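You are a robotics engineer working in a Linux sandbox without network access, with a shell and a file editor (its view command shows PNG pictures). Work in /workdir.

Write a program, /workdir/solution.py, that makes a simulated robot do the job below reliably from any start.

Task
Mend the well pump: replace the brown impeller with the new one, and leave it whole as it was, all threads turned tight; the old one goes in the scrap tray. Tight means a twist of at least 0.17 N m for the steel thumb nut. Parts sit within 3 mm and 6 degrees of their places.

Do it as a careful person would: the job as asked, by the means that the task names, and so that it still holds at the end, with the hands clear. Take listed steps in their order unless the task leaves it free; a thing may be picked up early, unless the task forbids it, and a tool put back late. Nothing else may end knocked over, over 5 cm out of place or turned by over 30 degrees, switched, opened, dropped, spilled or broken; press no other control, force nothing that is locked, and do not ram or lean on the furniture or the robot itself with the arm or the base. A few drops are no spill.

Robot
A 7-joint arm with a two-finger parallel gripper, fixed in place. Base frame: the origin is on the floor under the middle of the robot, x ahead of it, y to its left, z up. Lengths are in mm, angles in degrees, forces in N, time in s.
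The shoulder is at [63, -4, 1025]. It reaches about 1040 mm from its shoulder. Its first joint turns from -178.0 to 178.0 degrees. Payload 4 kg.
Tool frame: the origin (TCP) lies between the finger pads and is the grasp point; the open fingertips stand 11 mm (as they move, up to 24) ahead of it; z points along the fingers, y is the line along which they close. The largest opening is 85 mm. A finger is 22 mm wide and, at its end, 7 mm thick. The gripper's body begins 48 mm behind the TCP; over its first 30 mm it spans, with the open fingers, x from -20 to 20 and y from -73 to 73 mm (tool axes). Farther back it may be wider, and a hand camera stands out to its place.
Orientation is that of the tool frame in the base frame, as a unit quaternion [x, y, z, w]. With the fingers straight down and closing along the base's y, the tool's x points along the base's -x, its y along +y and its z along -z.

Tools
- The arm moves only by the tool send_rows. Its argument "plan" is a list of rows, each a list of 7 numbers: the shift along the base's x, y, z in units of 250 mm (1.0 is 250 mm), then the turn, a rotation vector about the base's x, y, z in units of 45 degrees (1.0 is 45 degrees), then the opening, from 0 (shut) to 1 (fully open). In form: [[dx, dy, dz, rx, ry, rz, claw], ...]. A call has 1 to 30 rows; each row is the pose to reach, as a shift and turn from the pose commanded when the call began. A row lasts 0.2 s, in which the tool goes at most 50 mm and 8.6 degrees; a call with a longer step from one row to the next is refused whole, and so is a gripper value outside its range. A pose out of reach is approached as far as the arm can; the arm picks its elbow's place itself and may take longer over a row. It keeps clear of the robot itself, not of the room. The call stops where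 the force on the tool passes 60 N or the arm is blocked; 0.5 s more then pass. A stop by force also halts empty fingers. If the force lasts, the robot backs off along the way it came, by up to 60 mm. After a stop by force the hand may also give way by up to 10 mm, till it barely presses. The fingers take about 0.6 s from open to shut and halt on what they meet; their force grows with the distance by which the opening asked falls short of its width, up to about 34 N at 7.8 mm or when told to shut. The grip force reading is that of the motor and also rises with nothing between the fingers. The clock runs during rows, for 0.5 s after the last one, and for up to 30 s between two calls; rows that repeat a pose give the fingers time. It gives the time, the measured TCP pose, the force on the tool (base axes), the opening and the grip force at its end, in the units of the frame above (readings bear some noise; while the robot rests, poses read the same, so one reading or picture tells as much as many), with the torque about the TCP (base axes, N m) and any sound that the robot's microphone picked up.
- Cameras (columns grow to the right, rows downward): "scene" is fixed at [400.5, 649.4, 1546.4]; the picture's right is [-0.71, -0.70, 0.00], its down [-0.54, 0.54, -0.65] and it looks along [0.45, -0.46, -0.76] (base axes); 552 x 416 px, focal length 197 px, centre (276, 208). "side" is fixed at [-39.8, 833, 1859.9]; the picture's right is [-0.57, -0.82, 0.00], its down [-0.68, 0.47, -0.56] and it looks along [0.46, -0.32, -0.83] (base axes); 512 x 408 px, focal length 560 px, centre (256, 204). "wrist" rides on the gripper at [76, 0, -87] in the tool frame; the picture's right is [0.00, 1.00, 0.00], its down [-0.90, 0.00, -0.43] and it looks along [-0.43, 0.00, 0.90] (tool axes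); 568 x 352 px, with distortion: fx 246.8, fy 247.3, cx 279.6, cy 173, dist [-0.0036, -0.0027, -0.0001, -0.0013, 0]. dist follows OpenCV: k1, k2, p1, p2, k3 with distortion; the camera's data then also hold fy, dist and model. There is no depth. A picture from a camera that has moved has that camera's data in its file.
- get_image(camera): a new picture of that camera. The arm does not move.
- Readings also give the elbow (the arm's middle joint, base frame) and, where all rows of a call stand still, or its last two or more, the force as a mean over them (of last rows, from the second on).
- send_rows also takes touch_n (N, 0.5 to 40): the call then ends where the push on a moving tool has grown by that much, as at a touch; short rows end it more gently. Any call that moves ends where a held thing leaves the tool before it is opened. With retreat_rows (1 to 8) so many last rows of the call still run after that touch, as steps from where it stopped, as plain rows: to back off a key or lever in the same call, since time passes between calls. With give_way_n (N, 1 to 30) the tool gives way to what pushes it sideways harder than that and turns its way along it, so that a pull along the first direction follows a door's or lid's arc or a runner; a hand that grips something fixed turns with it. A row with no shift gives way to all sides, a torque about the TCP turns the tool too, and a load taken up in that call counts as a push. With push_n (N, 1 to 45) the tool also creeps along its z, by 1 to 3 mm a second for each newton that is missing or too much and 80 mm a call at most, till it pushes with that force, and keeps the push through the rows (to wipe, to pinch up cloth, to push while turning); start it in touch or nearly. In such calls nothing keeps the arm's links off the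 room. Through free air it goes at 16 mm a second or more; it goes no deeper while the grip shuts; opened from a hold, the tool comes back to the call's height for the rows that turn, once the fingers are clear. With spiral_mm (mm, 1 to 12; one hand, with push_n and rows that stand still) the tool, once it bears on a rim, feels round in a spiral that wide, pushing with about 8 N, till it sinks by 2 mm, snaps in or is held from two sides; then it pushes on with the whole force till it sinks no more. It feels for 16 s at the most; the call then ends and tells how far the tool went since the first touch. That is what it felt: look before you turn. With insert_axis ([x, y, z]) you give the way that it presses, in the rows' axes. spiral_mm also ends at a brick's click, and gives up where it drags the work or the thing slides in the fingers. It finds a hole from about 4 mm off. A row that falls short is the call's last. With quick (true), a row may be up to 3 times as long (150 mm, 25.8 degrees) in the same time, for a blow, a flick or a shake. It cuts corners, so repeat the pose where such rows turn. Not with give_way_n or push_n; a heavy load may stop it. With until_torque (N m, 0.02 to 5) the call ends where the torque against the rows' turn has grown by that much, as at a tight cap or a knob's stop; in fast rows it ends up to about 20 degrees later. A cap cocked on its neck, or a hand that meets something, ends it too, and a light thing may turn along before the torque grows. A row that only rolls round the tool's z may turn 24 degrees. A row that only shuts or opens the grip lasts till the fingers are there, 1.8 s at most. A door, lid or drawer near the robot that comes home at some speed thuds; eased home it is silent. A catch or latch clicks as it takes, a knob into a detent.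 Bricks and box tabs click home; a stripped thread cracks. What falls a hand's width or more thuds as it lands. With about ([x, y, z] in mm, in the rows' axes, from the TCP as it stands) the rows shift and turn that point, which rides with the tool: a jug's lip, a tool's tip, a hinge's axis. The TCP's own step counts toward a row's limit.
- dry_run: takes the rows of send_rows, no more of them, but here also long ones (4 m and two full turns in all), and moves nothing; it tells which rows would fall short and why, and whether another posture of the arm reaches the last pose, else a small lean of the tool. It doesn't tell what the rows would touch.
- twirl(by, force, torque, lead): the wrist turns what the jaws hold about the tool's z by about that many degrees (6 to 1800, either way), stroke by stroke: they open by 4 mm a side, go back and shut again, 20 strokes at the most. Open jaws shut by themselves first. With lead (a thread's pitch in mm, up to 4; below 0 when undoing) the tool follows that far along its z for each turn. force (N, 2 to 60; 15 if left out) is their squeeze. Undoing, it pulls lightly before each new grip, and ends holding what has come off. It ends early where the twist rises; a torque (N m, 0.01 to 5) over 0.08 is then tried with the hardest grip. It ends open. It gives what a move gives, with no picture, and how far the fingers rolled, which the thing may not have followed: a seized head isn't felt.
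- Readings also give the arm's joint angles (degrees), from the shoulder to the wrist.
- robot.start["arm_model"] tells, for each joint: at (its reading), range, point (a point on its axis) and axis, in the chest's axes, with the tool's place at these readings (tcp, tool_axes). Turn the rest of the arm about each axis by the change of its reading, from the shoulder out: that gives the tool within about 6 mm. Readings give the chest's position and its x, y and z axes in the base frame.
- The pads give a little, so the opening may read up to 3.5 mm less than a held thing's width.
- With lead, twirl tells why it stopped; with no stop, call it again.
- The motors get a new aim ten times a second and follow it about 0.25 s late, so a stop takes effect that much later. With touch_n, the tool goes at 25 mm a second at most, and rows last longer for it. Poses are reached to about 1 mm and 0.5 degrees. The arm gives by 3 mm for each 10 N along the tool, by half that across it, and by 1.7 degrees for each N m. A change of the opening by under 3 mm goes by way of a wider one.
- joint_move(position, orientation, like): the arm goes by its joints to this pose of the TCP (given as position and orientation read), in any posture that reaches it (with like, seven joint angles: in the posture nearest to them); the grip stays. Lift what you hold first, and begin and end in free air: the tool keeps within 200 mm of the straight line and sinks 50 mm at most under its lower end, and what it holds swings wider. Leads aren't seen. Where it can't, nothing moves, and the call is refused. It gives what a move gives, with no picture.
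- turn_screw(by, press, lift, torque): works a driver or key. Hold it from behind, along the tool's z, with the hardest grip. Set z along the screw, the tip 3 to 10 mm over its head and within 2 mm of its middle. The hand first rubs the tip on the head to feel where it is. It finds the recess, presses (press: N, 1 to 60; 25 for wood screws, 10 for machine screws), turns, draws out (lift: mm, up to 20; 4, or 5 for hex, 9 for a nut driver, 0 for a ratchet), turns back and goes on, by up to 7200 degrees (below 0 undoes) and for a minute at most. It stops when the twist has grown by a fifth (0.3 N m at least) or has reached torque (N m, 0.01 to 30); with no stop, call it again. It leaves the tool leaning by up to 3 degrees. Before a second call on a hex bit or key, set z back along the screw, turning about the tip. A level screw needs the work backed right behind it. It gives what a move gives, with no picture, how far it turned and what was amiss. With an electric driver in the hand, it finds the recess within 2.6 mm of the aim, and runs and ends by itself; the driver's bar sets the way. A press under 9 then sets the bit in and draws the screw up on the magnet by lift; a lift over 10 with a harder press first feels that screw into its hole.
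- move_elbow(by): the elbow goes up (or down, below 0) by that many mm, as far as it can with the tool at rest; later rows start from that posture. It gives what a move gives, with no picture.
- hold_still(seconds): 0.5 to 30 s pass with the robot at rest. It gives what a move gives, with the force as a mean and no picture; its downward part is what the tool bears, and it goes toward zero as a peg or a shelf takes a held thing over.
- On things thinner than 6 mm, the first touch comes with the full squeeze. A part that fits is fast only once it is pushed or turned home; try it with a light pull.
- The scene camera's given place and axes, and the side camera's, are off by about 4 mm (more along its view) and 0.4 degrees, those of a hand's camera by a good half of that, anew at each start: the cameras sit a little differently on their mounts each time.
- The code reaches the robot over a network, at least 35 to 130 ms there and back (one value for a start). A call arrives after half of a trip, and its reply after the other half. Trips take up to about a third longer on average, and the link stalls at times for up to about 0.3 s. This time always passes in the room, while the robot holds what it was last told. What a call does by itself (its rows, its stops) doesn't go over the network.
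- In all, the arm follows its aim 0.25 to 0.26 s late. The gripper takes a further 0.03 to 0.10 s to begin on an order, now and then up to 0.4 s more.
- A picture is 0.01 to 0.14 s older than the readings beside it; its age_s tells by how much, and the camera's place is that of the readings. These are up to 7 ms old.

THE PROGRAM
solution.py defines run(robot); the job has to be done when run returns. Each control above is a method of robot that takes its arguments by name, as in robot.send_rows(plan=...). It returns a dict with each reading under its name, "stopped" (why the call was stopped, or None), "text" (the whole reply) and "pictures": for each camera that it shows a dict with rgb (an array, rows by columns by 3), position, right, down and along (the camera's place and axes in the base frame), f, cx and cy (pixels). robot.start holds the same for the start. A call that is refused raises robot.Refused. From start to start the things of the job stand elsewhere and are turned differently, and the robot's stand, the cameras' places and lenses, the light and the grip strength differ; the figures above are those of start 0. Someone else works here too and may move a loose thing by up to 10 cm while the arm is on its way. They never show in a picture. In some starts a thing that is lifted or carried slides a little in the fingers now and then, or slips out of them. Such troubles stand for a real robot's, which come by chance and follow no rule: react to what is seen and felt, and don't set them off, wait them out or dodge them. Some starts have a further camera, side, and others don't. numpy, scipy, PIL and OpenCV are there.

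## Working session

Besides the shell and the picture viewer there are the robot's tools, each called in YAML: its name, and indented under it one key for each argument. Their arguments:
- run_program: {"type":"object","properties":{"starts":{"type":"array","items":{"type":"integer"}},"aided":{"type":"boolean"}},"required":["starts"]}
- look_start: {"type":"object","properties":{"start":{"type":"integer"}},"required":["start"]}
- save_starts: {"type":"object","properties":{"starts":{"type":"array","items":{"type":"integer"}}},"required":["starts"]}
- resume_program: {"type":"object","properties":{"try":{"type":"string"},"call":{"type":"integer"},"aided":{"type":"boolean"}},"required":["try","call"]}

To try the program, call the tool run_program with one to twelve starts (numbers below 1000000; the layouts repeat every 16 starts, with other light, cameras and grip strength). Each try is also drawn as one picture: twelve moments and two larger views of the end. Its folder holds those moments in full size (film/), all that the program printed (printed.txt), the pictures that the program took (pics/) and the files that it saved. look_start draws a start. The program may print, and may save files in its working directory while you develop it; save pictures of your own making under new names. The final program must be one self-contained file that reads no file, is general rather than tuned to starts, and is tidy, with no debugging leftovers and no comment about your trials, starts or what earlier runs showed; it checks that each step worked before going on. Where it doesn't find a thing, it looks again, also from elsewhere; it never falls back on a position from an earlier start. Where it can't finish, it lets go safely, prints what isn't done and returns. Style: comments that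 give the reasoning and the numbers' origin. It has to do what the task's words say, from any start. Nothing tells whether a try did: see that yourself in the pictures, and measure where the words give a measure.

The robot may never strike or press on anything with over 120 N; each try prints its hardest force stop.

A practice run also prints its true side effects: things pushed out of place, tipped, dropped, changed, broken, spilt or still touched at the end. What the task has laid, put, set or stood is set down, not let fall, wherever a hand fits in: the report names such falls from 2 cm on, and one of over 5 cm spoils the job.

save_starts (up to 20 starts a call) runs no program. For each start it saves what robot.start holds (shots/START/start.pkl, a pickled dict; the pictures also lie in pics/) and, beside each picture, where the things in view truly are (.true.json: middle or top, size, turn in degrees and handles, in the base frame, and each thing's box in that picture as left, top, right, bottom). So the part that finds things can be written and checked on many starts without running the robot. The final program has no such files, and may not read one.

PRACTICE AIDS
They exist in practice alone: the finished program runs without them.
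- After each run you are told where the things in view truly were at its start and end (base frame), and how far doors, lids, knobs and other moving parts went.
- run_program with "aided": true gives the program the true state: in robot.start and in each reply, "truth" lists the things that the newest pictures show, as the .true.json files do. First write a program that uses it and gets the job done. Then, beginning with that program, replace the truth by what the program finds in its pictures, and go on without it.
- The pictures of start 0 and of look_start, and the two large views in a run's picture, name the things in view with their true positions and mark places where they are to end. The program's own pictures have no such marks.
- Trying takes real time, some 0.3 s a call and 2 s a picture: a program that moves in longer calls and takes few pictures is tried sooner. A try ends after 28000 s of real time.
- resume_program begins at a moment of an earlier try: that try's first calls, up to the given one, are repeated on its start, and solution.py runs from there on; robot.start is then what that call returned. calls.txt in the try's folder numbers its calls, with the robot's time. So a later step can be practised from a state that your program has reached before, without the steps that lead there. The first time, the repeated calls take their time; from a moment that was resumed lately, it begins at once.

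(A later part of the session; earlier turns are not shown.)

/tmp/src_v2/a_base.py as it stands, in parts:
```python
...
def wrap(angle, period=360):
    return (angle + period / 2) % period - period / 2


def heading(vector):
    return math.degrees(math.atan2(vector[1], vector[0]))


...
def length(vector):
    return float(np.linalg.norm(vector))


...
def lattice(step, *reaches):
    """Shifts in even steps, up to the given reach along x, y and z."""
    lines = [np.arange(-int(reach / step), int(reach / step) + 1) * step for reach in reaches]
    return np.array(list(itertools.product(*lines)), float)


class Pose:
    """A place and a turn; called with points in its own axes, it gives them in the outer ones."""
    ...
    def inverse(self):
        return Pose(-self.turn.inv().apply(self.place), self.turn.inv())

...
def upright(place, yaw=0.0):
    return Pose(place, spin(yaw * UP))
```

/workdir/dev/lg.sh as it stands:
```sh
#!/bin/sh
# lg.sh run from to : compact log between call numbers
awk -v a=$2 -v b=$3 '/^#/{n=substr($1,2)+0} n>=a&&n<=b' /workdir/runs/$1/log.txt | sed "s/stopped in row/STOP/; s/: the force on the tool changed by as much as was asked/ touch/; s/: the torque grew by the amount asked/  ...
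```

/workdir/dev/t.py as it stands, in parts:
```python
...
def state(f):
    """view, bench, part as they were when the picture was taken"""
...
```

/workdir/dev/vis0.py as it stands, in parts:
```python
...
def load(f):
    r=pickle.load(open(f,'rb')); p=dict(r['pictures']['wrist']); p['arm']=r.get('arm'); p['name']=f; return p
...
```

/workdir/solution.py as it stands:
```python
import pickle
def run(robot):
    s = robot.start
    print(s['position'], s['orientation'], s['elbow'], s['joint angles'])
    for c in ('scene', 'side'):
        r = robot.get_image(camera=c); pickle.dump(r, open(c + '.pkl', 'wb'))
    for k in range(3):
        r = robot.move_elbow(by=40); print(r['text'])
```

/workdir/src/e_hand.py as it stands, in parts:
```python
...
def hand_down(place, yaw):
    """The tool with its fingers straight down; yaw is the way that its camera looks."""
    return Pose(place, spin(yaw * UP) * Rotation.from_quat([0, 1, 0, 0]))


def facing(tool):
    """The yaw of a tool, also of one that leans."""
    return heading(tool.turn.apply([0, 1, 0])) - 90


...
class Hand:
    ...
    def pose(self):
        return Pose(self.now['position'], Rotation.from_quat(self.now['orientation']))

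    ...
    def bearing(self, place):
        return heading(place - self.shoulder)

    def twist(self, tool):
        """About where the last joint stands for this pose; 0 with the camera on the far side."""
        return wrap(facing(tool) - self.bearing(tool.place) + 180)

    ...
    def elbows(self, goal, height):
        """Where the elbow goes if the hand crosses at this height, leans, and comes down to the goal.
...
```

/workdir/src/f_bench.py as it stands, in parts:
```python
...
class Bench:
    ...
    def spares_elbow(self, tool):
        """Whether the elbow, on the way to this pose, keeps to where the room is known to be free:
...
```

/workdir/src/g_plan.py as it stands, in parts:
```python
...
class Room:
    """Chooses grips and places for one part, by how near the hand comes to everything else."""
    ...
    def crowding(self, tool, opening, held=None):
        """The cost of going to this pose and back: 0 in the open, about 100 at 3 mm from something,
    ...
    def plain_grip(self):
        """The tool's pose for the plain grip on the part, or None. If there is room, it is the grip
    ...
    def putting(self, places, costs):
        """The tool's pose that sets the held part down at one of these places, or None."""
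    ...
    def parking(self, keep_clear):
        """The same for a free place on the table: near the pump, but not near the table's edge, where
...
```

```bash
cd /workdir && cat src/h_job.py; 
```

```text
# ---------------------------------------------------------------- the job

class Job:
    STROKE = 2 * Hand.TWIST
    PITCH = 1.0   # of the M6 rods
    THREAD = 6.0  # how far a nut rises before it is off its thread
    SHORT = 0.25  # the gap under a nut that is run down but not yet tightened
    # N m. A reading has a noise of 0.025, so FIRM is well over the 0.17 asked for. At about 0.4
    # the pads slip on the nut, so they can't strip its thread.
    FIRM, TIGHT = 0.24, 0.32

    def __init__(self, robot):
        self.robot, self.hand = robot, Hand(robot)
        self.bench = None
        self.left = ['find the parts', 'scrap the brown impeller', 'fit the new impeller', 'close the pump',
                     'tighten the nuts', 'check the scrap tray']

    def run(self):
        self.survey()
        self.left.pop(0)
        *off, old = self.strip()
        self.left.pop(0)
        self.new.seat, self.new.yaw = old.seat, old.yaw
        self.carry(self.new, self.refit)
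        self.left.pop(0)
        for part in reversed(off):
            self.carry(part, self.screw_on if part.shape is NUT else self.refit)
        self.left.pop(0)
        self.tighten_all()
        self.left.pop(0)
        self.travel(self.over(old.pose.place), 85)
        if not self.in_tray(old):
            self.carry(old, self.scrap)
        self.left.pop(0)

    def carry(self, part, deliver):
        """Bring the part where it belongs. If it is lost on the way, get it back."""
        hand = self.hand
        for _ in range(10):
            try:
                if part.pose is part.seat:
                    self.take(part)
                else:
                    self.fetch(part)
                if deliver(part):
                    return
            except Lost:
                print(f'The {part.name} is neither in the fingers nor in its place; looking for it.')
                hand.load = None
                self.seek(part, hand.pose.place)
        raise Failed(f'the {part.name} could not be put in its place')

    # ------------------------------------------------------------ finding things

    def find_pump(self):
        """Roughly where the pump stands, and the two views that bear it out."""
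        hand = self.hand
        height = hand.pose.place[2]
        views = [View(picture) for picture in self.robot.start['pictures'].values()]
        ahead = hand.bearing(hand.pose.place)
        for aside in (None, 0, 35, -35, 70, -70, 105, -105):
            if aside is not None:
                place = hand.shoulder + 450 * level(np.clip(ahead + aside, -170, 170))
                hand.fly(hand.twisted(hand.within_reach(np.array([*place[:2], height])), 140), 85)
                views = [hand.look(), View(self.robot.get_image(camera='scene')['pictures']['scene'])]
            score, pump = spot_pump(views, Grid(hand.shoulder, 900, 10), range(500, 941, 20), range(0, 180, 15))
            if score < 0.1:
                continue
            # From two sides, with the pump in the middle of the picture and the hand over the leaflet.
            views = []
            for twist in sorted((-120, 120), key=lambda t: abs(t - hand.twist(hand.aim))):
                yaw = hand.bearing(pump.place) + 180 + twist
                place = pump.place - 85 * level(yaw)
                place[2] = max(place[2] + 330, height - 130)
                hand.fly(hand_down(hand.within_reach(place), yaw), 85)
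                views.append(hand.look())
            score, pump = spot_pump(views, Grid(pump.place, 220, 4), pump.place[2] + np.arange(-72, 73, 6),
                                    pump.yaw + np.arange(-16, 17, 4))
            if score > 0.3:
                return pump, views
        raise Failed('the pump is not to be seen')

    def survey(self):
        hand = self.hand
        pump, views = self.find_pump()
        # Close views from all round: what the camera's error does to one, it undoes in the opposite one.
        for twists in ((135, 45, -45, -135), (100, 0, -100)):
            for twist in np.array(twists) * np.sign(hand.twist(hand.aim)):
                yaw = hand.bearing(pump.place) + 180 + twist
                tool = hand_down(hand.within_reach(pump.place + 35 * level(yaw) + 210 * UP), yaw)
                if hand.aim.place[2] > tool.place[2] + 40:
                    hand.fly(tool.shifted(30 * UP))
                    if not hand.move(tool, step=5, touch_n=6):
                        raise Failed('something stands higher than the pump should')
                hand.fly(tool)
                views.append(hand.look())
            hand.mount, found, miss = calibrate(views, pump)
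            if miss < 1:
                break
        else:
            raise Failed('the pump does not look as it should')
        pump = self.touch_height(found)
        for view in views:
            view.remount(hand.mount)

        self.bench = bench = Bench(pump, hand)
        self.nuts = [Part('nut', NUT, pump * Pose([u, 0, NUT_SEAT])) for u in (-ROD_SPAN, ROD_SPAN)]
        self.head = Part('head', HEAD, pump * Pose(HEAD_SEAT * UP), 'brass')
        self.sleeve = Part('sleeve', SLEEVE, pump * Pose(SLEEVE_SEAT * UP))
        self.stages = [(Part('diffuser', DIFFUSER, pump * Pose((DIFFUSER_SEAT + STAGE * k) * UP), 'black'),
                        Part('impeller', IMPELLER, pump * Pose((IMPELLER_SEAT + STAGE * k) * UP), 'white'))
                       for k in reversed(range(STAGES))]
        self.new = Part('new impeller', IMPELLER, colour='white')
        bench.things += [*self.nuts, self.head, self.sleeve, *sum(self.stages, ()), self.new]
        for view in views:
            bench.take_stock(view)
        if bench.tray.pose is None:
            self.seek_tray(pump.place)
        score, pose = best(bench.find(self.new, view, pump.place, 300) for view in views)
        if score > SURE:
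            bench.enter(self.new, pose)
        else:
            self.seek(self.new, pump.place)

    def touch_height(self, pump):
        """Pictures from straight above can't tell the table's height from the camera's. The shut
        fingertips on a nut's top can; the pump's pose and the camera's mount are put right by it."""
        hand = self.hand
        top = min((pump([u, 0, NUT_SEAT + NUT.height]) for u in (-ROD_SPAN, ROD_SPAN)),
                  key=lambda place: length(place - hand.shoulder))
        error = self.touch(top)
        if error is None:
            raise Failed('no nut is felt where one is seen')
        hand.mount[:3] += error * hand.look().camera.turn.inv().apply(UP)
        return pump.shifted(error * UP)

    def touch(self, top):
        """Feel with the shut fingertips how much higher than this place a nut's top is; None if it is not there."""
        hand = self.hand
        touching = hand.twisted(top + fingertip(0) * UP, hand.twist(hand.aim))
        hand.fly(touching.shifted(42 * UP))
        hand.fingers(0)
        hand.fly(touching.shifted(13 * UP), step=15)
        error = None if hand.rise(-26, step=2, touch_n=4) else hand.pose.place[2] - touching.place[2]
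        hand.rise(42)
        return error

    def look(self, part=None):
        """A picture in which to see this part. The map is brought up to date from it."""
        view = self.hand.look()
        self.bench.take_stock(view)
        view.cover(self.bench.skins(part))
        return view

    def vantages(self, place):
        """Views of the table from high up: first round this place, then all round the pump."""
        hand, bench = self.hand, self.bench
        side = level(hand.bearing(bench.pump.place) + 90)
        now = float(np.clip(hand.twist(hand.aim), -120, 120))
        for target, twist in [(place, now), (place, now - math.copysign(120, now)),
                              (bench.pump.place + 230 * side, -90), (bench.pump.place - 230 * side, 90),
                              (bench.pump.place, 0), (bench.pump.place + 100 * side, 120),
                              (bench.pump.place - 100 * side, -120)]:
            yaw = hand.bearing(target) + 180 + twist
            over = hand.within_reach(bench.drawn_in(np.array([*target[:2], bench.z + 320]) - 40 * level(yaw)))
            self.travel(hand.twisted(over, twist), None if hand.load else 85)
            yield self.look()

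    def seek_tray(self, place):
        if not any(self.bench.track_tray(view) for view in self.vantages(place)):
            raise Failed('the scrap tray is not to be seen')

    def close_views(self, part, place):
        """Views of a place from three sides, as low as the hand can move about."""
        hand, views = self.hand, []
        for twist in np.array([120, 0, -120]) * math.copysign(1, hand.twist(hand.aim)):
            yaw = hand.bearing(place) + 180 + twist
            self.travel(self.over(place - 35 * level(yaw), yaw), 85)
            views.append(self.look(part))
        return views

    def sightings(self, part, place):
        """(match, pose) for each place where a part that was last known about here may have got to."""
        bench, tried = self.bench, []
        at_pump = length((place - bench.pump.place)[:2]) < 110
        if at_pump and part.seat:
            yield bench.perched(part, self.close_views(part, bench.pump.place))
        for _ in self.vantages(place):
            yield 0.0, None
            for spot in bench.lump_places(place)[:5]:
                # A lump seems to shift, or goes, when it is seen from another side.
                if any(length(spot - old) < 25 for old in tried) or bench.lump_at(spot) is None:
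                    continue
                views = self.close_views(part, spot)
                tried += [spot, bench.lump_at(spot, spot)]
                yield bench.lying(part, views, bench.grounds(tried[-1]), Part.RESTS[part.shape])
        if part.seat and not at_pump:
            yield bench.perched(part, self.close_views(part, bench.pump.place))

    def seek(self, part, place):
        part.pose, part.held, found = None, None, []
        for sighting in self.sightings(part, place):
            found.append(sighting)
            # The longer nothing better turns up, the less is asked of the best so far.
            if best(found)[0] > max(SURE + 0.04 - 0.02 * len(found), LIKELY + 0.05):
                break
        score, pose = best(found)
        if score < LIKELY:
            raise Failed(f'the {part.name} is not to be seen')
        self.bench.enter(part, pose)

    def confirm(self, part):
        """Look whether the part still lies where it did; if not, find it."""
        before = part.pose
        score, pose = self.bench.check(part, self.look(part))
        if score < LIKELY - 0.05:
            self.seek(part, before.place)
            return False
        part.pose = pose
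        return length(pose.place - before.place) < 6

    def in_tray(self, part):
        self.confirm(part)
        inside = self.bench.tray.pose.inverse()(part.pose(part.shape.middle))
        return (np.abs(inside) < [TRAY_SIZE[0] / 2, TRAY_SIZE[1] / 2, TRAY.height]).all()

    def check_hold(self, part):
        view = self.look(part)
        part.held = self.bench.in_hand(part, view)
        return view

    # ------------------------------------------------------------ carrying things

    def clear_height(self, goal):
        """The TCP's height at which the hand and its load pass over everything on the way to the goal."""
        hand, bench, hang = self.hand, self.bench, 0.0
        for tool in (hand.aim, hand_down(goal.place, 0), goal):
            tool = Pose(np.zeros(3), tool.turn)
            hang = max(hang, -lowest(tool, 0))
            if hand.load:  # it may slide down by some 8 mm
                hang = max(hang, 8 - (tool * hand.load.held)(hand.load.shape.rims)[:, 2].min())
        way = np.zeros(bench.top.shape, bool)
        way[bench.grid.cells(np.linspace(hand.aim.place, goal.place, 100))] = True
        off, unknown = bench.grid.away(way), np.minimum(bench.unknown(), 270)  # the leaflet's height
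        # The camera reaches out by 110 mm, at 70 mm over the TCP.
        return bench.z + 12 + max(max(bench.stands(hand.load).max(), unknown[off < 55].max()) + hang,
                                  unknown[off < 120].max() - 70)

    def over(self, place, yaw=None):
        """The hand pointing down, at that height over this place."""
        hand = self.hand
        if yaw is None:
            yaw = hand.bearing(place) + 180 + np.clip(hand.twist(hand.aim), -140, 140)
        place = self.bench.drawn_in(place)
        return hand_down(hand.within_reach(np.array([*place[:2], self.clear_height(hand_down(place, yaw))])), yaw)

    def travel(self, goal, opening=None):
        """Up, across, and down to the goal. The hand doesn't cross while it leans, nor turn near a wall."""
        hand, height = self.hand, self.clear_height(goal)
        turns = abs(hand.twist(goal) - hand.twist(hand.aim)) > 15
        if hand.aim.place[2] < height - 3 and not hand.rise(height - hand.aim.place[2], step=15):
            if hand.now['stopped']:
                raise Failed('the hand is held down')
        for tool in (hand.aim, goal):
            place = self.bench.drawn_in(np.array([*tool.place[:2], max(height, tool.place[2])]))
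            if lean(tool) > 15 or (turns and length((place - tool.place)[:2]) > 5):
                hand.fly(hand_down(hand.within_reach(place), facing(tool)), opening)
        if goal.place[2] < height - 3:
            hand.fly(goal.shifted((height - goal.place[2]) * UP), opening)
            if lean(goal) > 15 and not hand.move(goal, step=5, touch_n=8) and hand.now['stopped']:
                raise Failed('something is in the way of the hand')
        hand.fly(goal, opening, step=45 if goal.place[2] >= height - 3 else 25)

    def hold(self, part, pose):
        """The fingers have shut on the part at this pose, which squares it up and centres it."""
        hand = self.hand
        held = hand.pose.inverse() * pose
        held = held.turned(Rotation.align_vectors([held.axis * [1, 0, 1]], [held.axis])[0], fingertip(hand.opening) * UP)
        part.held, part.gripped, hand.load = held.shifted([0, -held.place[1], 0]), hand.opening, part

    def grip(self, part, pose, goal, width):
        """Go in along the fingers and shut them on the part. Tells whether they have it."""
        hand = self.hand
        hand.fingers(width + GAPE)
        if hand.creep(goal, (10, 4, 0), -goal.axis) or length(hand.pose.place - goal.place) < 2.5:
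            hand.fingers(0)
            if abs(hand.opening - width + 1) < 4:
                self.hold(part, pose)
                part.pose, part.laid_out = None, False
                return True
            hand.fingers(width + GAPE)
        hand.move(goal * Pose(-HOVER * UP), step=12)
        return False

    def let_go(self, part, pose):
        hand = self.hand
        hand.fingers(part.gripped + GAPE)
        part.pose = pose
        hand.move(hand.aim * Pose(-HOVER * UP), step=12)

    def set_down(self, part, goal, slack):
        """Lower the held part till it bears, and let go; not if it bears more than slack too high,
        or not at all. A part that is not let go upright may tip or roll, and is found anew."""
        hand = self.hand
        self.travel(goal.shifted(25 * UP))
        if hand.move(goal.shifted(-slack * UP - 7 * UP), step=3, touch_n=4) or hand.pose.place[2] > goal.place[2] + slack:
            return False
        pose = hand.pose * part.held
        self.let_go(part, upright([*pose.place[:2], goal(part.held.place)[2]], pose.yaw))
        if pose.tilt > 3:
            self.seek(part, pose.place)
        return True

    def park(self, part):
        bench = self.bench
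        for slack in (5, 15, 15, 15):
            keep_clear = [thing.pose.place for thing in (self.new, bench.tray) if thing.pose]
            goal = Room(bench, part).parking(keep_clear)
            self.travel(self.over(goal.place, facing(goal)))
            self.check_hold(part)
            goal = Room(bench, part).parking(keep_clear)
            if self.set_down(part, goal, slack):
                return True
            bench.lumps[bench.grid.off(goal(part.held.place)) < 25] = True
        raise Failed(f'the {part.name} could not be set down')

    def fetch(self, part):
        """Pick the part up in the plain grip, wherever it lies by now. If it is on its side or hard
        to get at, it is first taken by any grip and stood in the open, as often as that needs."""
        bench = self.bench
        for _ in range(15):
            # Look from the height of the pump, and again from close by: someone may have moved it.
            goal = Room(bench, part).plain_grip()
            self.travel(self.over(part.pose(part.shape.middle), goal and facing(goal)), 85)
            if not self.confirm(part):
                continue
            room = Room(bench, part)
            plain = room.plain_grip()
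            goal, width = (plain, part.width) if plain else room.any_grip()
            grip = part.pose.inverse() * goal
            self.travel(goal * Pose(-HOVER * UP), width + GAPE)
            if not self.confirm(part):
                continue
            pose = part.pose
            if self.grip(part, pose, pose * grip, width):
                if plain and part.shape is NUT and length(pose.place - part.seat.place) < self.THREAD + 2:
                    self.unscrew(part, self.THREAD)
                if plain:
                    return
                self.park(part)
            else:
                self.seek(part, pose.place)
        raise Failed(f'the {part.name} could not be picked up')

    # ------------------------------------------------------------ taking the pump apart

    def strip(self):
        """Take parts off, down to the brown impeller, which goes in the tray. Gives them in order."""
        off = []
        for part in (*self.nuts, self.head, self.sleeve, *sum(self.stages, ())):
            self.carry(part, lambda part: self.scrap(part) if part.colour == 'brown' else self.park(part))
            off.append(part)
            if part.colour == 'brown':
                return off
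        raise Failed('there is no brown impeller in the pump')

    def take(self, part):
        """Take a part from its seat. The head is gripped by two flats of its boss; the parts under
        it 30 degrees off the line of the rods, so that neither rod hides them from the camera."""
        hand, bench, shape = self.hand, self.bench, part.shape
        if shape is NUT:
            part.yaw = hand.bearing(part.seat.place) + 180 - Hand.TWIST
        else:
            yaws = bench.pump.yaw + np.array((90, -90) if shape is HEAD else (30, -30, 150, -150))
            part.yaw = min(yaws, key=lambda yaw: abs(hand.twist(hand_down(bench.pump.place, yaw))))
        for _ in range(3):
            self.travel(hand_down(part.seat.place + (part.hold + HOVER) * UP, part.yaw), part.width + GAPE)
            view = self.look(part)
            pose = fit([view], shape, part.seat, [1, 1, 0, 0, 0, 1.0 * (shape is HEAD)])
            if shape is IMPELLER:
                part.colour = 'brown'
                if not bench.looks_like(part, view, pose):
                    part.colour = 'white'
            if self.grip(part, pose, hand_down(pose.place + part.hold * UP, part.yaw), part.width):
                if shape is NUT:
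                    part.seat = Pose((part.seat.place + pose.place) / 2, part.seat.turn)
                    self.unscrew(part, 0.0)
                return
        raise Failed(f'the {part.name} could not be gripped')

    def regrip(self, nut, twist, raised):
        """Open, turn back to this twist, and shut again; raised is how far the nut is off its seat."""
        hand = self.hand
        goal = hand.twisted(nut.seat.place + (nut.hold + raised) * UP, twist)
        hand.fingers(nut.width + 8)
        hand.settle()
        turn = twist - hand.twist(hand.aim)
        count = math.ceil(abs(turn) / 12) or 1
        hand.send([((goal.place - hand.aim.place) * t, -hand.aim.axis * turn * t)
                   for t in np.arange(1, count + 1) / count])
        hand.fingers(0)
        if abs(hand.opening - nut.width) > 3:
            raise Lost
        self.hold(nut, nut.seat.shifted(raised * UP))
        nut.pose = nut.seat

    def pulls_free(self):
        """Pull lightly: 6 mm of the arm's give is about 15 N. If the nut holds, go back."""
        hand = self.hand
        before = hand.pose.place[2]
        hand.rise(6, step=3, rest=1)
        if hand.pose.place[2] > before + 4:
            return True
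        hand.rise(-6)
        return False

    def unscrew(self, nut, raised):
        rise = self.PITCH * self.STROKE / 360
        for _ in range(15):
            if raised > self.THREAD - 0.5 and self.pulls_free():
                nut.pose = None
                return
            self.regrip(nut, -Hand.TWIST, raised)
            self.hand.roll(self.STROKE, rise)
            raised = min(raised + rise, self.THREAD)
        raise Failed('a nut does not come off')

    def scrap(self, old):
        bench = self.bench
        for slack in (5, 15, 15, 15):
            self.travel(self.over(bench.tray.pose.place).shifted(30 * UP))
            if not bench.track_tray(self.check_hold(old)):
                self.seek_tray(bench.tray.pose.place)
            shifts = lattice(12, 24, 12, 0)
            goal = Room(bench, old).putting(bench.tray.pose(shifts + TRAY_FLOOR * UP), np.linalg.norm(shifts, axis=1))
            if goal and self.set_down(old, goal, slack):
                return self.in_tray(old)
        raise Failed('the brown impeller could not be laid in the tray')

    # ------------------------------------------------------------ putting the pump together

    def tool_for(self, part, place, yaw):
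        """The tool's pose, at about this yaw, in which the held part stands upright at the place."""
        turn = hand_down(place, yaw).turn
        turn = Rotation.align_vectors([UP], [(turn * part.held.turn).apply(UP)])[0] * turn
        return Pose(place - turn.apply(part.held.place), turn)

    def lower_onto(self, part, yaw, meets, home):
        """Lower the held part over its seat. meets is the height of its underside at which it
        first comes on something, and home that at which it is down. Tells whether it got there."""
        hand = self.hand
        place = np.array([*part.seat.place[:2], self.bench.z + home])
        entry = max(meets, SHAFT_TOP) - home

        def short():
            return hand.pose.place[2] - goal.place[2]

        # Each try looks anew how the part is held. The six-sided bore has 8 degrees of play.
        for turn in (0, 12, -12):
            self.travel(self.tool_for(part, place + (entry + 22) * UP, yaw))
            self.check_hold(part)
            if lean(part.held) > 12:
                break
            if part.shape is IMPELLER:
                yaw = facing(hand.pose) + wrap(part.seat.yaw + turn - (hand.pose * part.held).yaw, 60)
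            elif part.shape is HEAD:
                yaw = facing(hand.pose) + wrap(part.seat.yaw - (hand.pose * part.held).yaw, 180)
            goal = self.tool_for(part, place, yaw)
            hand.creep(goal, [entry + 13, *(meets - home + np.array([9, 5, 2]))])
            hand.move(goal.shifted(-6 * UP), step=3, touch_n=10)
            if short() > 2.5:
                hand.send([(np.zeros(3), np.zeros(3))] * 2, push_n=10, spiral_mm=4)
            if short() > 2.5:
                hand.rise(-short() - 6, step=3, touch_n=10)
            if short() < 2.5:
                return True
        self.park(part)  # to grip it afresh
        return False

    def refit(self, part):
        home = part.seat.place[2] - self.bench.z
        meets = {HEAD: ROD_TOP - 13, SLEEVE: SHAFT_TOP - 9, DIFFUSER: home + STAGE, IMPELLER: SHAFT_TOP}[part.shape]
        if not self.lower_onto(part, part.yaw, meets, home):
            return False
        self.let_go(part, part.seat)
        if self.bench.check(part, self.look(part), 2)[0] < LIKELY - 0.1:
            raise Lost
        return True

    def screw_on(self, nut):
        """Start the nut and run it down till it is just short of the head. If one were tightened
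        while the other ear is free, it would lever the head up out of the sleeve."""
        hand, gap = self.hand, self.THREAD
        if not self.lower_onto(nut, hand.bearing(nut.seat.place) + 180 + Hand.TWIST, ROD_TOP, NUT_SEAT + gap):
            return False
        for _ in range(5):
            self.regrip(nut, Hand.TWIST, gap)
            if gap > self.THREAD - self.PITCH:
                hand.rise(-2)  # about 5 N, so that the thread takes
            # The first run stays well short, since only a touch tells where the nut has got to.
            angle = 360 * (gap - (1.5 if gap > 3 else self.SHORT)) / self.PITCH
            while angle > 0:
                stroke = min(angle, self.STROKE)
                hand.roll(-stroke, -self.PITCH * stroke / 360)
                angle, gap = angle - stroke, gap - self.PITCH * stroke / 360
                if angle > 0:
                    self.regrip(nut, Hand.TWIST, gap)
            self.let_go(nut, nut.seat)
            gap = self.touch(nut.seat([0, 0, NUT.height]))
            if gap is None:
                raise Lost
            if gap < 2 * self.SHORT:
                return True
            self.come_down_on(nut, gap)
        raise Failed('a nut does not run down its thread')

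    def come_down_on(self, nut, raised):
        """Put the open fingers round a nut that is on its thread, with a whole stroke ahead."""
        goal = self.hand.twisted(nut.seat.place + (nut.hold + raised) * UP, Hand.TWIST)
        self.travel(goal.shifted(HOVER * UP), nut.width + 8)
        if not self.hand.creep(goal, (20, 3)):
            raise Failed('the fingers do not get round a nut')

    def tighten(self, nut):
        """Turn in small steps till the nut is tight, or has been firm for 60 degrees, over which the
        twist would grow by 0.9 N m if the pads held. Gives how far it turned before it was firm."""
        hand, firm = self.hand, None
        self.come_down_on(nut, self.SHORT)
        self.regrip(nut, Hand.TWIST, self.SHORT)
        for angle in range(5, 900, 5):
            if hand.twist(hand.aim) < 5 - Hand.TWIST:
                self.regrip(nut, Hand.TWIST, self.SHORT)
            hand.roll(-5, step=2.5)
            twist = hand.now['ft_torque'][2]
            if firm is None and twist > self.FIRM:
                firm = angle
            if twist > self.TIGHT or (firm and angle >= firm + 60):
                self.let_go(nut, nut.seat)
                return firm
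        raise Failed('a nut does not get tight')

    def tighten_all(self):
        """Each nut in turn, till both are found still tight: 35 degrees are the give of the pads and the arm."""
        turned = []
        for nut in self.nuts * 5:
            turned.append(self.tighten(nut))
            if len(turned) > 2 and max(turned[-2:]) <= 35:
                return
        raise Failed('the nuts do not stay tight')

    def withdraw(self):
        """Leave nothing in the hand, and the hand clear."""
        hand, part = self.hand, self.hand.load
        if self.bench is None:
            return
        if part and part.pose is None:
            try:
                self.park(part)
            except (Failed, Lost):
                if hand.load and hand.opening > 6:  # lay it on whatever is below
                    hand.move(Pose([*hand.aim.place[:2], self.bench.z], hand.aim.turn), step=5, touch_n=4)
        hand.fingers(max(hand.asked, hand.opening + 8))
        hand.rise(max(self.clear_height(hand.aim) + 40 - hand.aim.place[2], 1), step=25)


def run(robot):
    job = Job(robot)
    for step in (job.run, job.withdraw):
        try:
            step()
        except (Failed, Lost, robot.Refused) as trouble:
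            print(f'Stopped: {str(trouble) or "a part is not where it should be"}.')
    print('Not done: ' + ', '.join(job.left) + '.' if job.left else 'The pump is mended.')
```

```bash
cd /workdir && cat src/z_dev.py; 
```

```text
# ======== development logging (not part of the final program)
import pickle, sys, time, traceback
np.set_printoptions(suppress=True, precision=2, linewidth=250)
def _log(*a): print(*a, file=open('log.txt', 'a'))
def _stack():
    f, names = sys._getframe(2), []
    while f:
        if isinstance(f.f_locals.get('self'), (Job, Hand)) and not f.f_code.co_name.startswith(('_', '<')): names.append(f.f_code.co_name)
        f = f.f_back
    return [n for n in names[::-1] if n not in ('run', 'strip', 'carry')]
_SKIP = ('time', 'position', 'orientation', 'ft_', 'opening', 'grip_force', 'joint angles', 'elbow', 'chest', 'joints allow', 'truth', 'stopped', 'mean force')
class _Robot:
    def __init__(s, r): s.r, s.start, s.Refused, s.n, s.calls, s.now = r, r.start, r.Refused, 0, 0, r.start
    fate, rng = {}, None
    def inject(s, job, st, kw):
        part, hand = job.hand.load, job.hand
        if s.rng is None: s.rng = np.random.default_rng(int(np.asarray(s.start['pictures']['wrist']['rgb']).sum()) + int(100 * _P))
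        if not part or part.pose or 'travel' not in st or 'fetch' in st: return
        key = (id(part), 'lower_onto' in st)
        if key not in s.fate: s.fate[key] = [s.rng.integers(0, 2) if s.rng.random() < _P else -1]
        plan = [list(x) for x in kw['plan']]; wide = min((hand.opening + 14) / 85, 1)
        if _MODE == 'drop':
            if len(plan) < 4: return
            s.fate[key][0] -= 1
            if s.fate[key][0] != -1: return
            k = s.rng.integers(1, len(plan) - 1); plan = plan[:k + 2]
            for row in plan[k:]: row[6] = wide
            s.r.send_rows(plan=plan); s.calls += 1
        else:
            if s.fate[key][0] < 0 or 'set_down' not in st or 'scrap' in st: return
            s.fate[key][0] = -1; angle = s.rng.uniform(45, 95); y = hand.pose.turn.apply([0, 1, 0])
            way = [[0, 0, 0, *(y * angle * t / 45), 0] for t in np.linspace(0, 1, 14)[1:]]
            drop = max(0, hand.pose.place[2] - job.bench.z - 130) / 250
            s.r.send_rows(plan=[[0, 0, -drop * t, *w[3:]] for t, w in zip(np.linspace(0, 1, 14)[1:], way)])
            s.r.send_rows(plan=[[0, 0, 0, 0, 0, 0, 1]] * 3)
            s.r.send_rows(plan=[[0, 0, drop * t, *(-np.array(w[3:6])), 1] for t, w in zip(np.linspace(0, 1, 14)[1:], way)]); s.calls += 3
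        r = dict(s.r.send_rows(plan=[[0, 0, 0, 0, 0, 0, 0]])); r['stopped'] = 'injected'
        _log('  == INJECT', part.name, 'pump-rel', job.bench.pump.inverse()(r['position']))
        return r
    def __getattr__(s, name):
        def call(**kw):
            st = _stack(); job = _Robot.job
            r = (name == 'send_rows' and _MODE and s.inject(job, st, kw)) or getattr(s.r, name)(**kw); s.calls += 1
            if name == 'get_image':
                d = dict(r); d['arm'] = {k: v for k, v in s.now.items() if k not in ('pictures', 'truth')}; d['mount'] = job.hand.mount.copy(); d['stack'] = st
                pq = lambda p: None if p is None else (p.place, p.turn.as_quat())
                if job.bench:
                    d['pump'] = pq(job.bench.pump); d['top'] = np.packbits(job.bench.top); d['lumps'] = np.packbits(job.bench.lumps)
                    d['things'] = [(t.name, t.colour, pq(t.pose), pq(t.seat), pq(t.held), t is job.hand.load) for t in job.bench.things]
                f, part = sys._getframe(1), None
                while f and part is None: part = f.f_locals.get('part'); f = f.f_back
                d['part'] = job.bench.things.index(part) if job.bench and part in job.bench.things else None
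                tag = [n for n in st if n not in ('look',)]
                fn = f"{s.n:03d}_{tag[-1] if tag else ''}_{part.name.replace(' ', '') if part else ''}.pkl"; s.n += 1
                pickle.dump(d, open(fn, 'wb')); _log(f'#{s.calls} PIC', fn)
                s.truth = r.get('truth') or []
            else:
                s.now = r; t = Pose(r['position'], Rotation.from_quat(r['orientation']))
                _log(f'#{s.calls}', '>'.join(st[:-1] if name == 'send_rows' else st), f"t{r['time']:.0f}", r['position'], f"y{facing(t):.1f} l{180 - t.tilt:.1f}", 'F', r['ft_force'], 'Tz', r['ft_torque'][2], 'op', r['opening'],
                     {k: v for k, v in kw.items() if k != 'plan'} or '', (r['stopped'] or '').split('; the comm')[0])
                for x in r['text'].split('\n'):
                    if not x.startswith(_SKIP): _log('    |', x)
            return r
        return call
def _short(x):
    if isinstance(x, Pose): return f'P({x.place} yaw {x.yaw:.1f} tilt {x.tilt:.1f})'
    if isinstance(x, (tuple, list)): return '(' + ', '.join(_short(i) for i in x) + ')'
    if isinstance(x, (float, np.floating)): return f'{x:.2f}'
    if isinstance(x, Part): return x.name
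    return '' if isinstance(x, View) else str(x)
def _trace(owner, name):
    fn = owner[name] if isinstance(owner, dict) else getattr(owner, name)
    def g(*a, **k):
        parts = [x for x in a if isinstance(x, Part)] or ([a[0].part] if isinstance(a[0], Room) else [])
        before = parts[0].held if parts else None
        caller = sys._getframe(1).f_code.co_name
        t0 = time.process_time()
        try: r = fn(*a, **k)
        except Exception as e:
            _log('  !!', name, _short(parts), repr(e)); raise
        if (name == 'check' and caller == 'take_stock' and r[0] >= LIKELY) or (name == 'lying' and caller != 'sightings'): return r
        t0 = time.process_time() - t0
        if name == 'seek':
            part = parts[0]; mid = part.pose(part.shape.middle)
            T = [t for t in getattr(a[0].robot, 'truth', []) if 'centre' in t and part.name.split()[-1] in t['name']]
            t = min(T, key=lambda t: length(t['centre'] - mid)) if T else None
            _log('  == SEEK', part.name, 'pump-rel', a[0].bench.pump.inverse()(mid), f'tilt {part.pose.tilt:.0f}', t and ('err', t['centre'] - mid, 'true tilt', t['tilt'])); return r
        _log('  ==', name, _short(parts), '->', _short(r), *(['was', _short(before)] if name == 'in_hand' else []), f'[{t0:.0f}s]' if t0 > 2 else '', caller if name in ('check', 'find') else '')
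        return r
    if isinstance(owner, dict): owner[name] = g
    else: setattr(owner, name, g)
for _n in ('spot_pump', 'calibrate'): _trace(globals(), _n)
for _n in ('grip', 'set_down', 'lower_onto', 'tighten', 'pulls_free', 'seek', 'touch', 'refit', 'screw_on', 'scrap'): _trace(Job, _n)
for _n in ('find', 'check', 'lying', 'perched', 'in_hand'): _trace(Bench, _n)
for _n in ('parking', 'any_grip'): _trace(Room, _n)
_init, _run = Job.__init__, run
def _init2(self, robot): _Robot.job = self; _init(self, robot)
Job.__init__ = _init2
def run(robot):
    try: _run(_Robot(robot))
    except Exception: print(traceback.format_exc()[-900:]); _log(traceback.format_exc())
```

```bash
cd /workdir && cat /tmp/t32.py; echo ------; cat /tmp/t35.py; echo -----; cat /tmp/t41.py; ls runs; ls runs/015_start0 | head -80
```

```text
exec(open('/workdir/dev/t.py').read())
v,B,old=state('runs/013_start3/019_check_hold_impeller.pkl')
shifts = lattice(12, 24, 12, 0)
t=time.time(); g=Room(B, old).putting(B.tray.pose(shifts + TRAY_FLOOR * UP), np.linalg.norm(shifts, axis=1)); print(g and (g.place,facing(g),B.tray.pose.inverse()(g.place), Room(B,old).crowding(g,old.gripped+GAPE,old.held)), time.time()-t)
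ims=[]
for f in sorted(glob.glob('runs/013_start3/01[3-9]*.pkl'))[:6]:
    v,B,p=state(f); im=v.raw.copy()
    for th in B.things:
        if th.pose and th.pose is not th.seat:
            pts,_=v.outline(th.shape,th.pose); 
            for q in v.pixels(pts).astype(int):
                if 0<=q[0]<568 and 0<=q[1]<352: im[q[1],q[0]]=(0,255,0)
    im=im[::-1,::-1].copy(); cv2.putText(im,f.split('/')[-1],(3,12),0,.45,(255,255,0)); ims.append(im)
sheet(ims,2)
------
exec(open('/workdir/dev/t.py').read())
fs=sorted(glob.glob('runs/014_start1/*close_views_sleeve.pkl'))
v1,B,part=state(fs[0]); v2,B,part=state(fs[1]); B.take_stock(v2); v2.cover(B.skins(part))
for spot in B.lump_places(np.array([395,537,720]))[::-1]:
    t=time.time(); s,p=B.lying(part,[v1,v2],spot,Part.RESTS[SLEEVE]); print(spot,round(s,2),p(SLEEVE.middle),p.axis,time.time()-t)
B.enter(part,p); t=time.time()
R=Room(B,part)
try:
    g,w=R.any_grip(); print(g.place,lean(g),facing(g),w,R.crowding(g,w+GAPE),stance(part,g.inverse()*part.pose,w)[0])
except Failed as e: print(e)
print(time.time()-t)
-----
exec(open('/workdir/dev/t.py').read())
ims=[]
def g(n,r='016_start21'): return glob.glob(f'runs/{r}/{n:03d}_*.pkl')[0]
for r,ns,at in (('016_start21',(46,47,48,49),[374.4,424,720.2]),('016_start21',(66,67,68,69),[333.6,523,720.2]),('016_start25',(10,11,12,13),[551.2,400.3,720.2])):
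    S=[state(g(n,r)) for n in ns]; B,part=S[1][1:]; V=[s[0] for s in S]; at=np.array(at)
    print()
    for rest in ((0,0),(180,0)):
        s,p=B.lying(part,V[:2],at,[rest]); print(rest,round(s,2),p(NUT.middle),round(p.tilt),[round(match([v],NUT,p),2) for v in V], round(match(V,NUT,fit(V,NUT,p,[1,1,0,0,0,0])),2))
        if rest[0]==(180 if '21' in r else 0):
            for v in V: ims.append(crop(v,[],half=22 if v is not V[3] else 33,size=260,at=p(NUT.middle)))
            
sheet(ims,4)
002_start0
003_start0
004_start0
005_start0
006_start0
006_start1
006_start11
006_start12
006_start13
006_start14
006_start15
006_start2
006_start3
006_start4
006_start7
006_start8
007_start3
007_start5
008_start1
008_start14
008_start6
009_start1
009_start14
009_start6
010_start0
010_start1
010_start2
010_start3
010_start4
010_start5
010_start7
010_start8
011_start3
012_start1
012_start3
012_start4
012_start8
013_start1
013_start3
013_start4
013_start8
014_start1
014_start3
014_start4
014_start8
015_start0
015_start1
015_start10
015_start11
015_start12
015_start13
015_start15
015_start2
015_start5
015_start6
015_start7
015_start9
016_start16
016_start18
016_start19
016_start21
016_start22
016_start23
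016_start25
016_start26
016_start28
016_start29
016_start30
016_start31
017_start25
000_find_pump_.pkl
001_find_pump_.pkl
002_survey_.pkl
003_survey_.pkl
004_survey_.pkl
005_survey_.pkl
006_touch_height_.pkl
007_take_nut.pkl
008_check_hold_nut.pkl
009_take_nut.pkl
010_check_hold_nut.pkl
011_take_head.pkl
012_check_hold_head.pkl
013_take_sleeve.pkl
014_check_hold_sleeve.pkl
015_take_diffuser.pkl
016_check_hold_diffuser.pkl
017_take_impeller.pkl
018_check_hold_impeller.pkl
019_confirm_impeller.pkl
020_confirm_newimpeller.pkl
021_confirm_newimpeller.pkl
022_check_hold_newimpeller.pkl
023_refit_newimpeller.pkl
024_confirm_diffuser.pkl
025_confirm_diffuser.pkl
026_vantages_diffuser.pkl
027_close_views_diffuser.pkl
028_close_views_diffuser.pkl
029_confirm_diffuser.pkl
030_confirm_diffuser.pkl
031_check_hold_diffuser.pkl
032_refit_diffuser.pkl
033_confirm_sleeve.pkl
034_confirm_sleeve.pkl
035_check_hold_sleeve.pkl
036_refit_sleeve.pkl
037_confirm_head.pkl
038_confirm_head.pkl
039_check_hold_head.pkl
040_refit_head.pkl
041_confirm_nut.pkl
042_confirm_nut.pkl
043_vantages_nut.pkl
044_close_views_nut.pkl
045_close_views_nut.pkl
046_confirm_nut.pkl
047_confirm_nut.pkl
048_check_hold_nut.pkl
049_confirm_nut.pkl
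050_confirm_nut.pkl
051_check_hold_nut.pkl
052_confirm_impeller.pkl
calls.txt
film
film.png
log.txt
pics
printed.txt
solution.py
```

```bash
cd /workdir && cat > /tmp/t50.py <<'E'
exec(open('/workdir/dev/t.py').read())
for run in sys.argv[1:]:
    out=[]
    for f in sorted(glob.glob(f'runs/{run}/*.pkl')):
        n=f.split('/')[-1]
        if not ('confirm' in n or 'check_hold' in n): continue
        v,B,part=state(f); t=time.time()
        if 'confirm' in n and 'fetch' in v.stack:
            g=Room(B,part).plain_grip(); r='ok' if g else 'NONE'
        elif 'park' in v.stack:
            new=B.things[-1]
            try: g=Room(B,part).parking([x.pose.place for x in (new,B.tray) if x.pose]); r='ok'
            except Failed: r='NOPARK'
        elif 'scrap' in v.stack and 'check_hold' in n:
            shifts = lattice(12, 24, 12, 0)
            g=Room(B, part).putting(B.tray.pose(shifts + TRAY_FLOOR * UP), np.linalg.norm(shifts, axis=1)); r='tray' if g else 'NOTRAY'
        else: continue
        t=time.time()-t
        out.append(f'{n[:3]}{r}' + (f'[{t:.0f}s]' if t>1.5 else '') if r!='ok' or t>1.5 else '.')
    print(run,' '.join(out))
E
(python /tmp/t50.py 015_start0 015_start1 015_start2 015_start5 015_start6 015_start7 014_start3 014_start4 & python /tmp/t50.py 015_start9 015_start10 015_start11 015_start12 015_start13 015_start15 014_start8; wait) 2>&1 | tail -30
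```

```text
015_start9 . . . . . 018tray . . . . . . . . . . . .
015_start10 . . . . . 020tray . . . . . . . . . . . .
015_start11 .
015_start12 . 010ok[2s] . . . 018tray . . . . . . 032NONE 033NONE . . . .
015_start13 . 010ok[2s] . . 016ok[2s] 018tray . . . . . . . . . . . . . .
015_start15 . . . . . 018tray . . . . . . . . . . . .
014_start8 . . . . . 018tray . . . . . . . . . . . .
015_start0 . . . . . 018tray . . . . . . . . . . . . . . . .
015_start1 . . . . . 018tray . . . . . . . . . . . . . .
015_start2 . 010ok[2s] . . . 018tray . . . . . . . . . . . .
015_start5 . . . . . 018tray . . . . . . . . . . . .
015_start6 . . . . . 018tray . . . . . . . . . . . .
015_start7 008ok[2s] 010ok[2s] . . . 018tray . . . . . . . . . . . . . .
014_start3 008ok[2s] 010ok[2s] . . . 018tray . . . . . . . . . . 041NONE 042NONE 043ok[2s] . . . .
014_start4 008ok[2s] . . . . . . 022ok[2s] . . . 030tray . . . . . . . . . . . .
```

```bash
cd /workdir && ls runs/015_start12 | sed -n 30,38p; ls runs/014_start3 | sed -n 40,48p; cat > /tmp/t51.py <<'E'
exec(open('/workdir/dev/t.py').read())
for f in ('runs/015_start12/032*','runs/014_start3/041*'):
    v,B,part=state(glob.glob(f)[0]); H=B.hand
    print(part.name,part.pose.place,part.pose.tilt,'pump',B.pump.place,'rel',upright(B.pump.place,H.bearing(B.pump.place)).inverse()(part.pose.place),'bearing',wrap(H.bearing(part.pose.place)-H.bearing(B.pump.place)), 'r',length((part.pose.place-H.shoulder)[:2]))
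    R=Room(B,part)
    yaws = part.pose.yaw + np.array([90, -90]) if part.shape is HEAD else np.arange(0,360,30)
    for yaw in yaws:
        tool=hand_down(part.pose([0,0,part.hold]),yaw); hover=tool*Pose(-HOVER*UP)
        e=H.elbows(hover,B.z+180)
        ahead = upright(H.shoulder, H.bearing(B.pump.place)).inverse()
        print(round(H.twist(tool)),R.crowding(tool,part.width+GAPE),B.spares_elbow(hover),None if e is None else (ahead(e[-1]),round(heading(ahead(e[-1])))))
E
python /tmp/t51.py
```

```text
029_confirm_sleeve.pkl
030_check_hold_sleeve.pkl
031_refit_sleeve.pkl
032_confirm_head.pkl
033_confirm_head.pkl
034_check_hold_head.pkl
035_refit_head.pkl
036_confirm_nut.pkl
037_confirm_nut.pkl
039_close_views_nut.pkl
040_close_views_nut.pkl
041_confirm_nut.pkl
042_confirm_nut.pkl
043_check_hold_nut.pkl
044_vantages_nut.pkl
045_close_views_nut.pkl
046_close_views_nut.pkl
047_confirm_nut.pkl
head [ 591.3  -263.69  720.1 ] 0.0 pump [615.06 -59.95 720.1 ] rel [  -1.77 -205.11    0.  ] bearing -20.235790629836004 r 593.0024259719355
15 inf False (array([ 260.23, -215.68,  250.66]), -40)
-165 inf True (array([ 290.13, -111.86,  283.46]), -21)
nut [428.29 475.22 720.  ] 0.0 pump [371.62 427.75 720.  ] rel [ 71.73 -17.87   0.  ] bearing -1.7031950562872282 r 601.2394219238645
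128 inf True (array([326.13, -91.35, 249.69]), -16)
158 inf True (array([ 327.23, -108.2 ,  241.4 ]), -18)
-172 inf True (array([332.94,  86.97, 242.18]), 15)
-142 inf True (array([330.87,  69.84, 250.41]), 12)
-112 inf True (array([329.1 ,  52.21, 256.94]), 9)
-82 inf True (array([327.65,  34.52, 261.72]), 6)
-52 inf True (array([326.49,  16.51, 264.9 ]), 3)
-22 inf True (array([325.63,  -1.67, 266.45]), 0)
8 inf True (array([325.09, -19.89, 266.38]), -4)
38 inf True (array([324.86, -38.04, 264.69]), -7)
68 inf True (array([324.95, -56.1 , 261.35]), -10)
98 inf True (array([325.37, -73.91, 256.35]), -13)
```

```bash
cd /workdir && cat > /tmp/t52.py <<'E'
exec(open('/workdir/dev/t.py').read())
st=pickle.load(open('/workdir/shots/0/start.pkl','rb'))
for run in sys.argv[1:]:
    out=[]
    for f in sorted(glob.glob(f'runs/{run}/*.pkl'))[::2]:
        r=pickle.load(open(f,'rb')); a=r['arm']; sh=np.array([63,-4,1025.])
        t=Pose(a['position'],Rotation.from_quat(a['orientation']))
        b=heading(t.place-sh); tw=wrap(facing(t)-b+180)
        out.append(f"{tw:.0f}:{wrap(heading(np.array(a['elbow'])-sh)-b):.0f}")
    print(run,' '.join(out))
E
python /tmp/t52.py 015_start12 015_start0 015_start1 015_start5 015_start9 015_start13
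```

```text
015_start12 -112:-10 137:-28 -48:-19 -138:-5 105:-25 45:-20 15:-20 -46:-13 -135:-8 -55:-25 20:-18 -54:-19 -150:-8 -54:-16 -53:-13 -54:-17 16:-19 6:-23 -30:-14 150:-32 81:-25 139:-38
015_start0 113:-2 -138:5 47:1 137:-4 135:-12 134:-6 -15:2 -45:5 -15:3 -59:2 -3:2 -59:4 -26:6 -25:4 91:-10 145:-14 -59:4 -55:6 -58:3 -15:1 1:0 -61:6 -92:11 -3:-0 149:-8 151:-17 134:-5
015_start1 113:1 -137:7 47:5 137:-0 135:-9 134:-7 -45:1 75:-2 44:1 57:-5 108:-10 57:-2 41:-2 57:-3 120:-4 57:-3 -46:1 -3:-1 -44:2 150:-7 147:-15 -92:2 -92:5 147:-21 150:-10
015_start5 113:-0 -137:6 47:2 137:-2 135:-4 135:-15 -15:0 74:-8 74:-9 52:-2 104:-10 53:-2 66:-5 53:-3 87:-7 53:-3 -16:1 -7:-0 -147:14 149:-7 -70:9 139:-3
015_start9 113:1 -137:7 47:5 137:-0 134:-4 135:-12 -15:3 75:-4 44:-3 53:-3 42:-4 53:-2 26:-2 53:-3 67:-6 53:-2 -15:1 -7:-1 -148:14 150:-6 -70:7 125:-3
015_start13 113:0 -137:11 47:4 137:-4 135:-7 135:-12 75:-9 -15:3 -16:0 -17:-1 45:-5 -16:-1 -17:-1 -16:-1 -11:-1 -16:-2 -106:5 44:-5 -86:6 -91:8 150:-7 130:-12 135:-16
```

```bash
cd /workdir && python - <<'E'
import pickle,numpy as np
for k in range(16):
    s=pickle.load(open(f'shots/{k}/start.pkl','rb')); print(k,s['position'],s['joint angles'],s['elbow'])
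E
dev/lg.sh 015_start12 0 14; grep -l move_elbow runs/*/solution.py | head
```

```text
0 [374.7, 266.3, 1129.7] [38.5, 13.5, -2.2, 75.5, 0.5, 90.9, 139.4] [140.6, 56.1, 1434.3]
1 [147.5, 345.9, 1129.7] [75.7, 5.8, 0.1, 84.9, 0.0, 89.2, 104.4] [75.5, 40.9, 1441.1]
2 [187.4, 419.7, 1068.2] [72.6, 17.7, -0.4, 81.0, 0.1, 81.2, 106.9] [101.9, 121.4, 1426.5]
3 [311.7, 338.0, 1102.4] [53.4, 14.8, 0.4, 78.8, -0.1, 86.4, 127.0] [131.1, 82.8, 1432.4]
4 [264.1, 267.8, 1159.9] [50.2, 3.3, -2.5, 82.3, 0.1, 94.5, 127.4] [80.8, 15.3, 1444.4]
5 [266.5, 359.7, 1116.7] [61.7, 13.7, 2.3, 77.6, -0.6, 88.6, 120.6] [109.0, 84.5, 1433.0]
6 [-2.6, 376.2, 1160.5] [99.4, 9.3, 0.2, 75.2, 0.0, 95.4, 80.8] [54.3, 65.9, 1436.9]
7 [414.4, -143.0, 1132.1] [3.9, 9.6, 32.3, 81.3, -5.1, 90.6, -152.0] [133.3, -1.5, 1438.9]
8 [409.8, 299.4, 1081.5] [40.5, 20.5, 0.1, 74.6, 0.0, 84.9, 139.6] [176.4, 91.4, 1417.1]
9 [90.0, 450.6, 1065.1] [90.2, 19.4, 6.0, 79.2, -2.0, 81.5, 95.9] [64.8, 142.1, 1421.1]
10 [374.7, 266.4, 1109.8] [39.0, 13.5, -1.4, 79.1, 0.3, 87.3, 139.6] [139.7, 59.5, 1435.6]
11 [422.8, 97.4, 1152.3] [-31.1, 17.5, -65.1, 76.3, 15.9, 95.9, 148.7] [156.3, -72.3, 1424.8]
12 [334.1, -303.8, 1074.9] [-47.9, 13.6, 0.2, 85.5, -0.1, 81.0, -131.8] [122.2, -77.1, 1432.5]
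13 [271.6, 260.4, 1161.1] [50.0, 3.0, -0.8, 82.3, 0.0, 94.7, 129.3] [76.5, 14.9, 1446.8]
14 [173.2, 333.8, 1148.8] [70.8, 5.3, -0.2, 82.1, 0.0, 92.7, 108.9] [78.7, 32.1, 1444.2]
15 [457.9, 38.7, 1105.8] [-38.3, 23.0, -66.2, 80.6, 20.9, 89.7, 153.8] [179.2, -107.4, 1416.9]
  == spot_pump () -> (0.38,P([610. -50. 720.] yaw 90.0 tilt 0.0)) [3s]
#1 survey>find_pump t6 [562.9,-119.6,1050.1] y55.0 l0.3 F [-0.8,-0.2,0.3] Tz 0.03 op 85.2
#2 PIC 000_find_pump_.pkl
#3 survey>find_pump t11 [569.9,-18.3,1050.5] y-139.8 l0.3 F [-0.1,0.7,0.7] Tz -0.03 op 85.2
#4 survey>find_pump t13 [574.2,27.0,1049.9] y-65.2 l0.2 F [0.0,1.1,-0.1] Tz -0.02 op 85.2
#5 PIC 001_find_pump_.pkl
  == spot_pump () -> (0.55,P([614. -58. 720.] yaw 90.0 tilt 0.0))
#6 survey t17 [635.1,-84.6,959.5] y-51.0 l0.1 F [0.1,-0.4,0.6] Tz 0.0 op 85.2
#7 survey t19 [635.4,-85.4,929.8] y-51.0 l0.1 F [0.1,0.0,0.3] Tz -0.02 op 85.2 tn6
#8 survey t20 [635.9,-85.1,930.3] y-51.0 l0.1 F [-0.6,0.4,0.5] Tz 0.02 op 85.2
#9 PIC 002_survey_.pkl
#10 survey t23 [586.9,-80.0,930.2] y-140.8 l0.1 F [-0.4,0.9,0.2] Tz 0.01 op 85.2
#11 PIC 003_survey_.pkl
#12 survey t26 [591.6,-30.8,931.0] y-230.9 l0.3 F [0.3,0.0,-0.1] Tz 0.02 op 85.2
#13 PIC 004_survey_.pkl
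#14 survey t29 [641.5,-36.7,929.7] y39.2 l0.3 F [-0.4,-0.4,0.0] Tz 0.0 op 85.2
runs/006_start0/solution.py
runs/006_start1/solution.py
runs/006_start11/solution.py
runs/006_start12/solution.py
runs/006_start13/solution.py
runs/006_start14/solution.py
runs/006_start15/solution.py
runs/006_start2/solution.py
runs/006_start3/solution.py
runs/006_start4/solution.py
```

```bash
cd /workdir && grep -n -B8 -A6 move_elbow runs/006_start15/solution.py | head -60; grep -l move_elbow runs/*/solution.py | wc -l;  grep -l move_elbow runs/*/solution.py | tail -3; grep -h -A2 -i "elbow" runs/006_start15/calls.txt runs/006_start11/calls.txt runs/006_start7/calls.txt| cut -c1-200 | head -20; python /tmp/t52.py 015_start7 015_start11 015_start15
```

```text
50-        return s.now
51-    def roll(s,turn,w=None,rise=0,rate=23,**kw):
52-        w=s.width if w is None else w
53-        n=math.ceil(abs(turn)/rate); ax=-s.aimR.apply([0,0,1])
54-        return s.send([(ax*rise*(i+1)/n,ax*turn*(i+1)/n,w) for i in range(n)],'roll',**kw)
55-    def up(s,dz,**kw): return s.move(s.aim+[0,0,dz],**kw)
56-    def call(s,name,**kw):
57-        s.now=getattr(s.r,name)(**kw); s.show(name+str(kw))
58:        if name not in('hold_still','move_elbow'): s.sync()
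59-        return s.now
60-    def pic(s,name,cam='wrist',truth=False):
61-        r=dict(s.r.get_image(camera=cam)); r['arm']={k:v for k,v in s.now.items() if k!='pictures'}
62-        pickle.dump(r,open(f'{s.npic:03d}_{name}.pkl','wb')); s.npic+=1
63-        if truth: print('    *',[(t['name'],t.get('foot_top_z'),t.get('centre',[0,0])[:2],t['yaw'],t.get('tilt')) for t in r.get('truth',[]) if 'tray' not in t['name'] and 'leaf' not in t['name'] and t.get('foot_top_z',[0])[0]>725])
64-        return r
65-def run(robot):
66-    h=Hand(robot); T={t['name']:t for t in robot.start['truth']}
67-    P=np.array(T['steel sleeve']['centre'][:2]); yaw=T['steel sleeve']['yaw']; az=h.az(P)
68:    h.call('move_elbow',by=150)
69-    rad=np.linalg.norm(P-[60,0]); rr=min(rad-60,540)
70-    q0=np.sign(h.now['joint angles'][6])
71-    for sgn in (q0,-q0):
72-        c=np.array([60,0])+unit(az-sgn*18)*rr
73-        h.move([*c,1070],h.az(c)-sgn*60,hold=1); h.pic('over')
74-    ys=sorted([yaw+45+90*k for k in range(4)],key=lambda y:h.twist(P,y)*q0)
15
runs/007_start3/solution.py
runs/007_start5/solution.py
runs/017_start25/solution.py
1 1.6 s move_elbow
2 2.8 s send_rows
3 4.0 s send_rows
--
1 1.2 s move_elbow
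2 3.3 s send_rows
3 3.4 s get_image
--
1 0.9 s move_elbow
2 2.7 s send_rows
3 2.7 s get_image
015_start7 -112:16 137:-10 -48:11 -137:19 105:-12 45:-2 -15:7 -45:3 -135:27 -60:9 -10:2 -60:10 -143:28 -148:30 -60:12 -45:4 -60:10 -15:7 0:3 -30:7 150:-15 60:-3 120:-12
015_start11 113:-9 -138:-3 47:-12 137:-11 135:-16
015_start15 110:-10 -138:19 47:-6 137:-21 45:-7 45:-10 15:-4 -46:-0 -16:-6 -36:-2 -98:3 -36:0 -20:-5 -35:0 -35:-2 -35:0 15:-3 24:-8 22:-7 149:-27 -2:-1 129:-26
```

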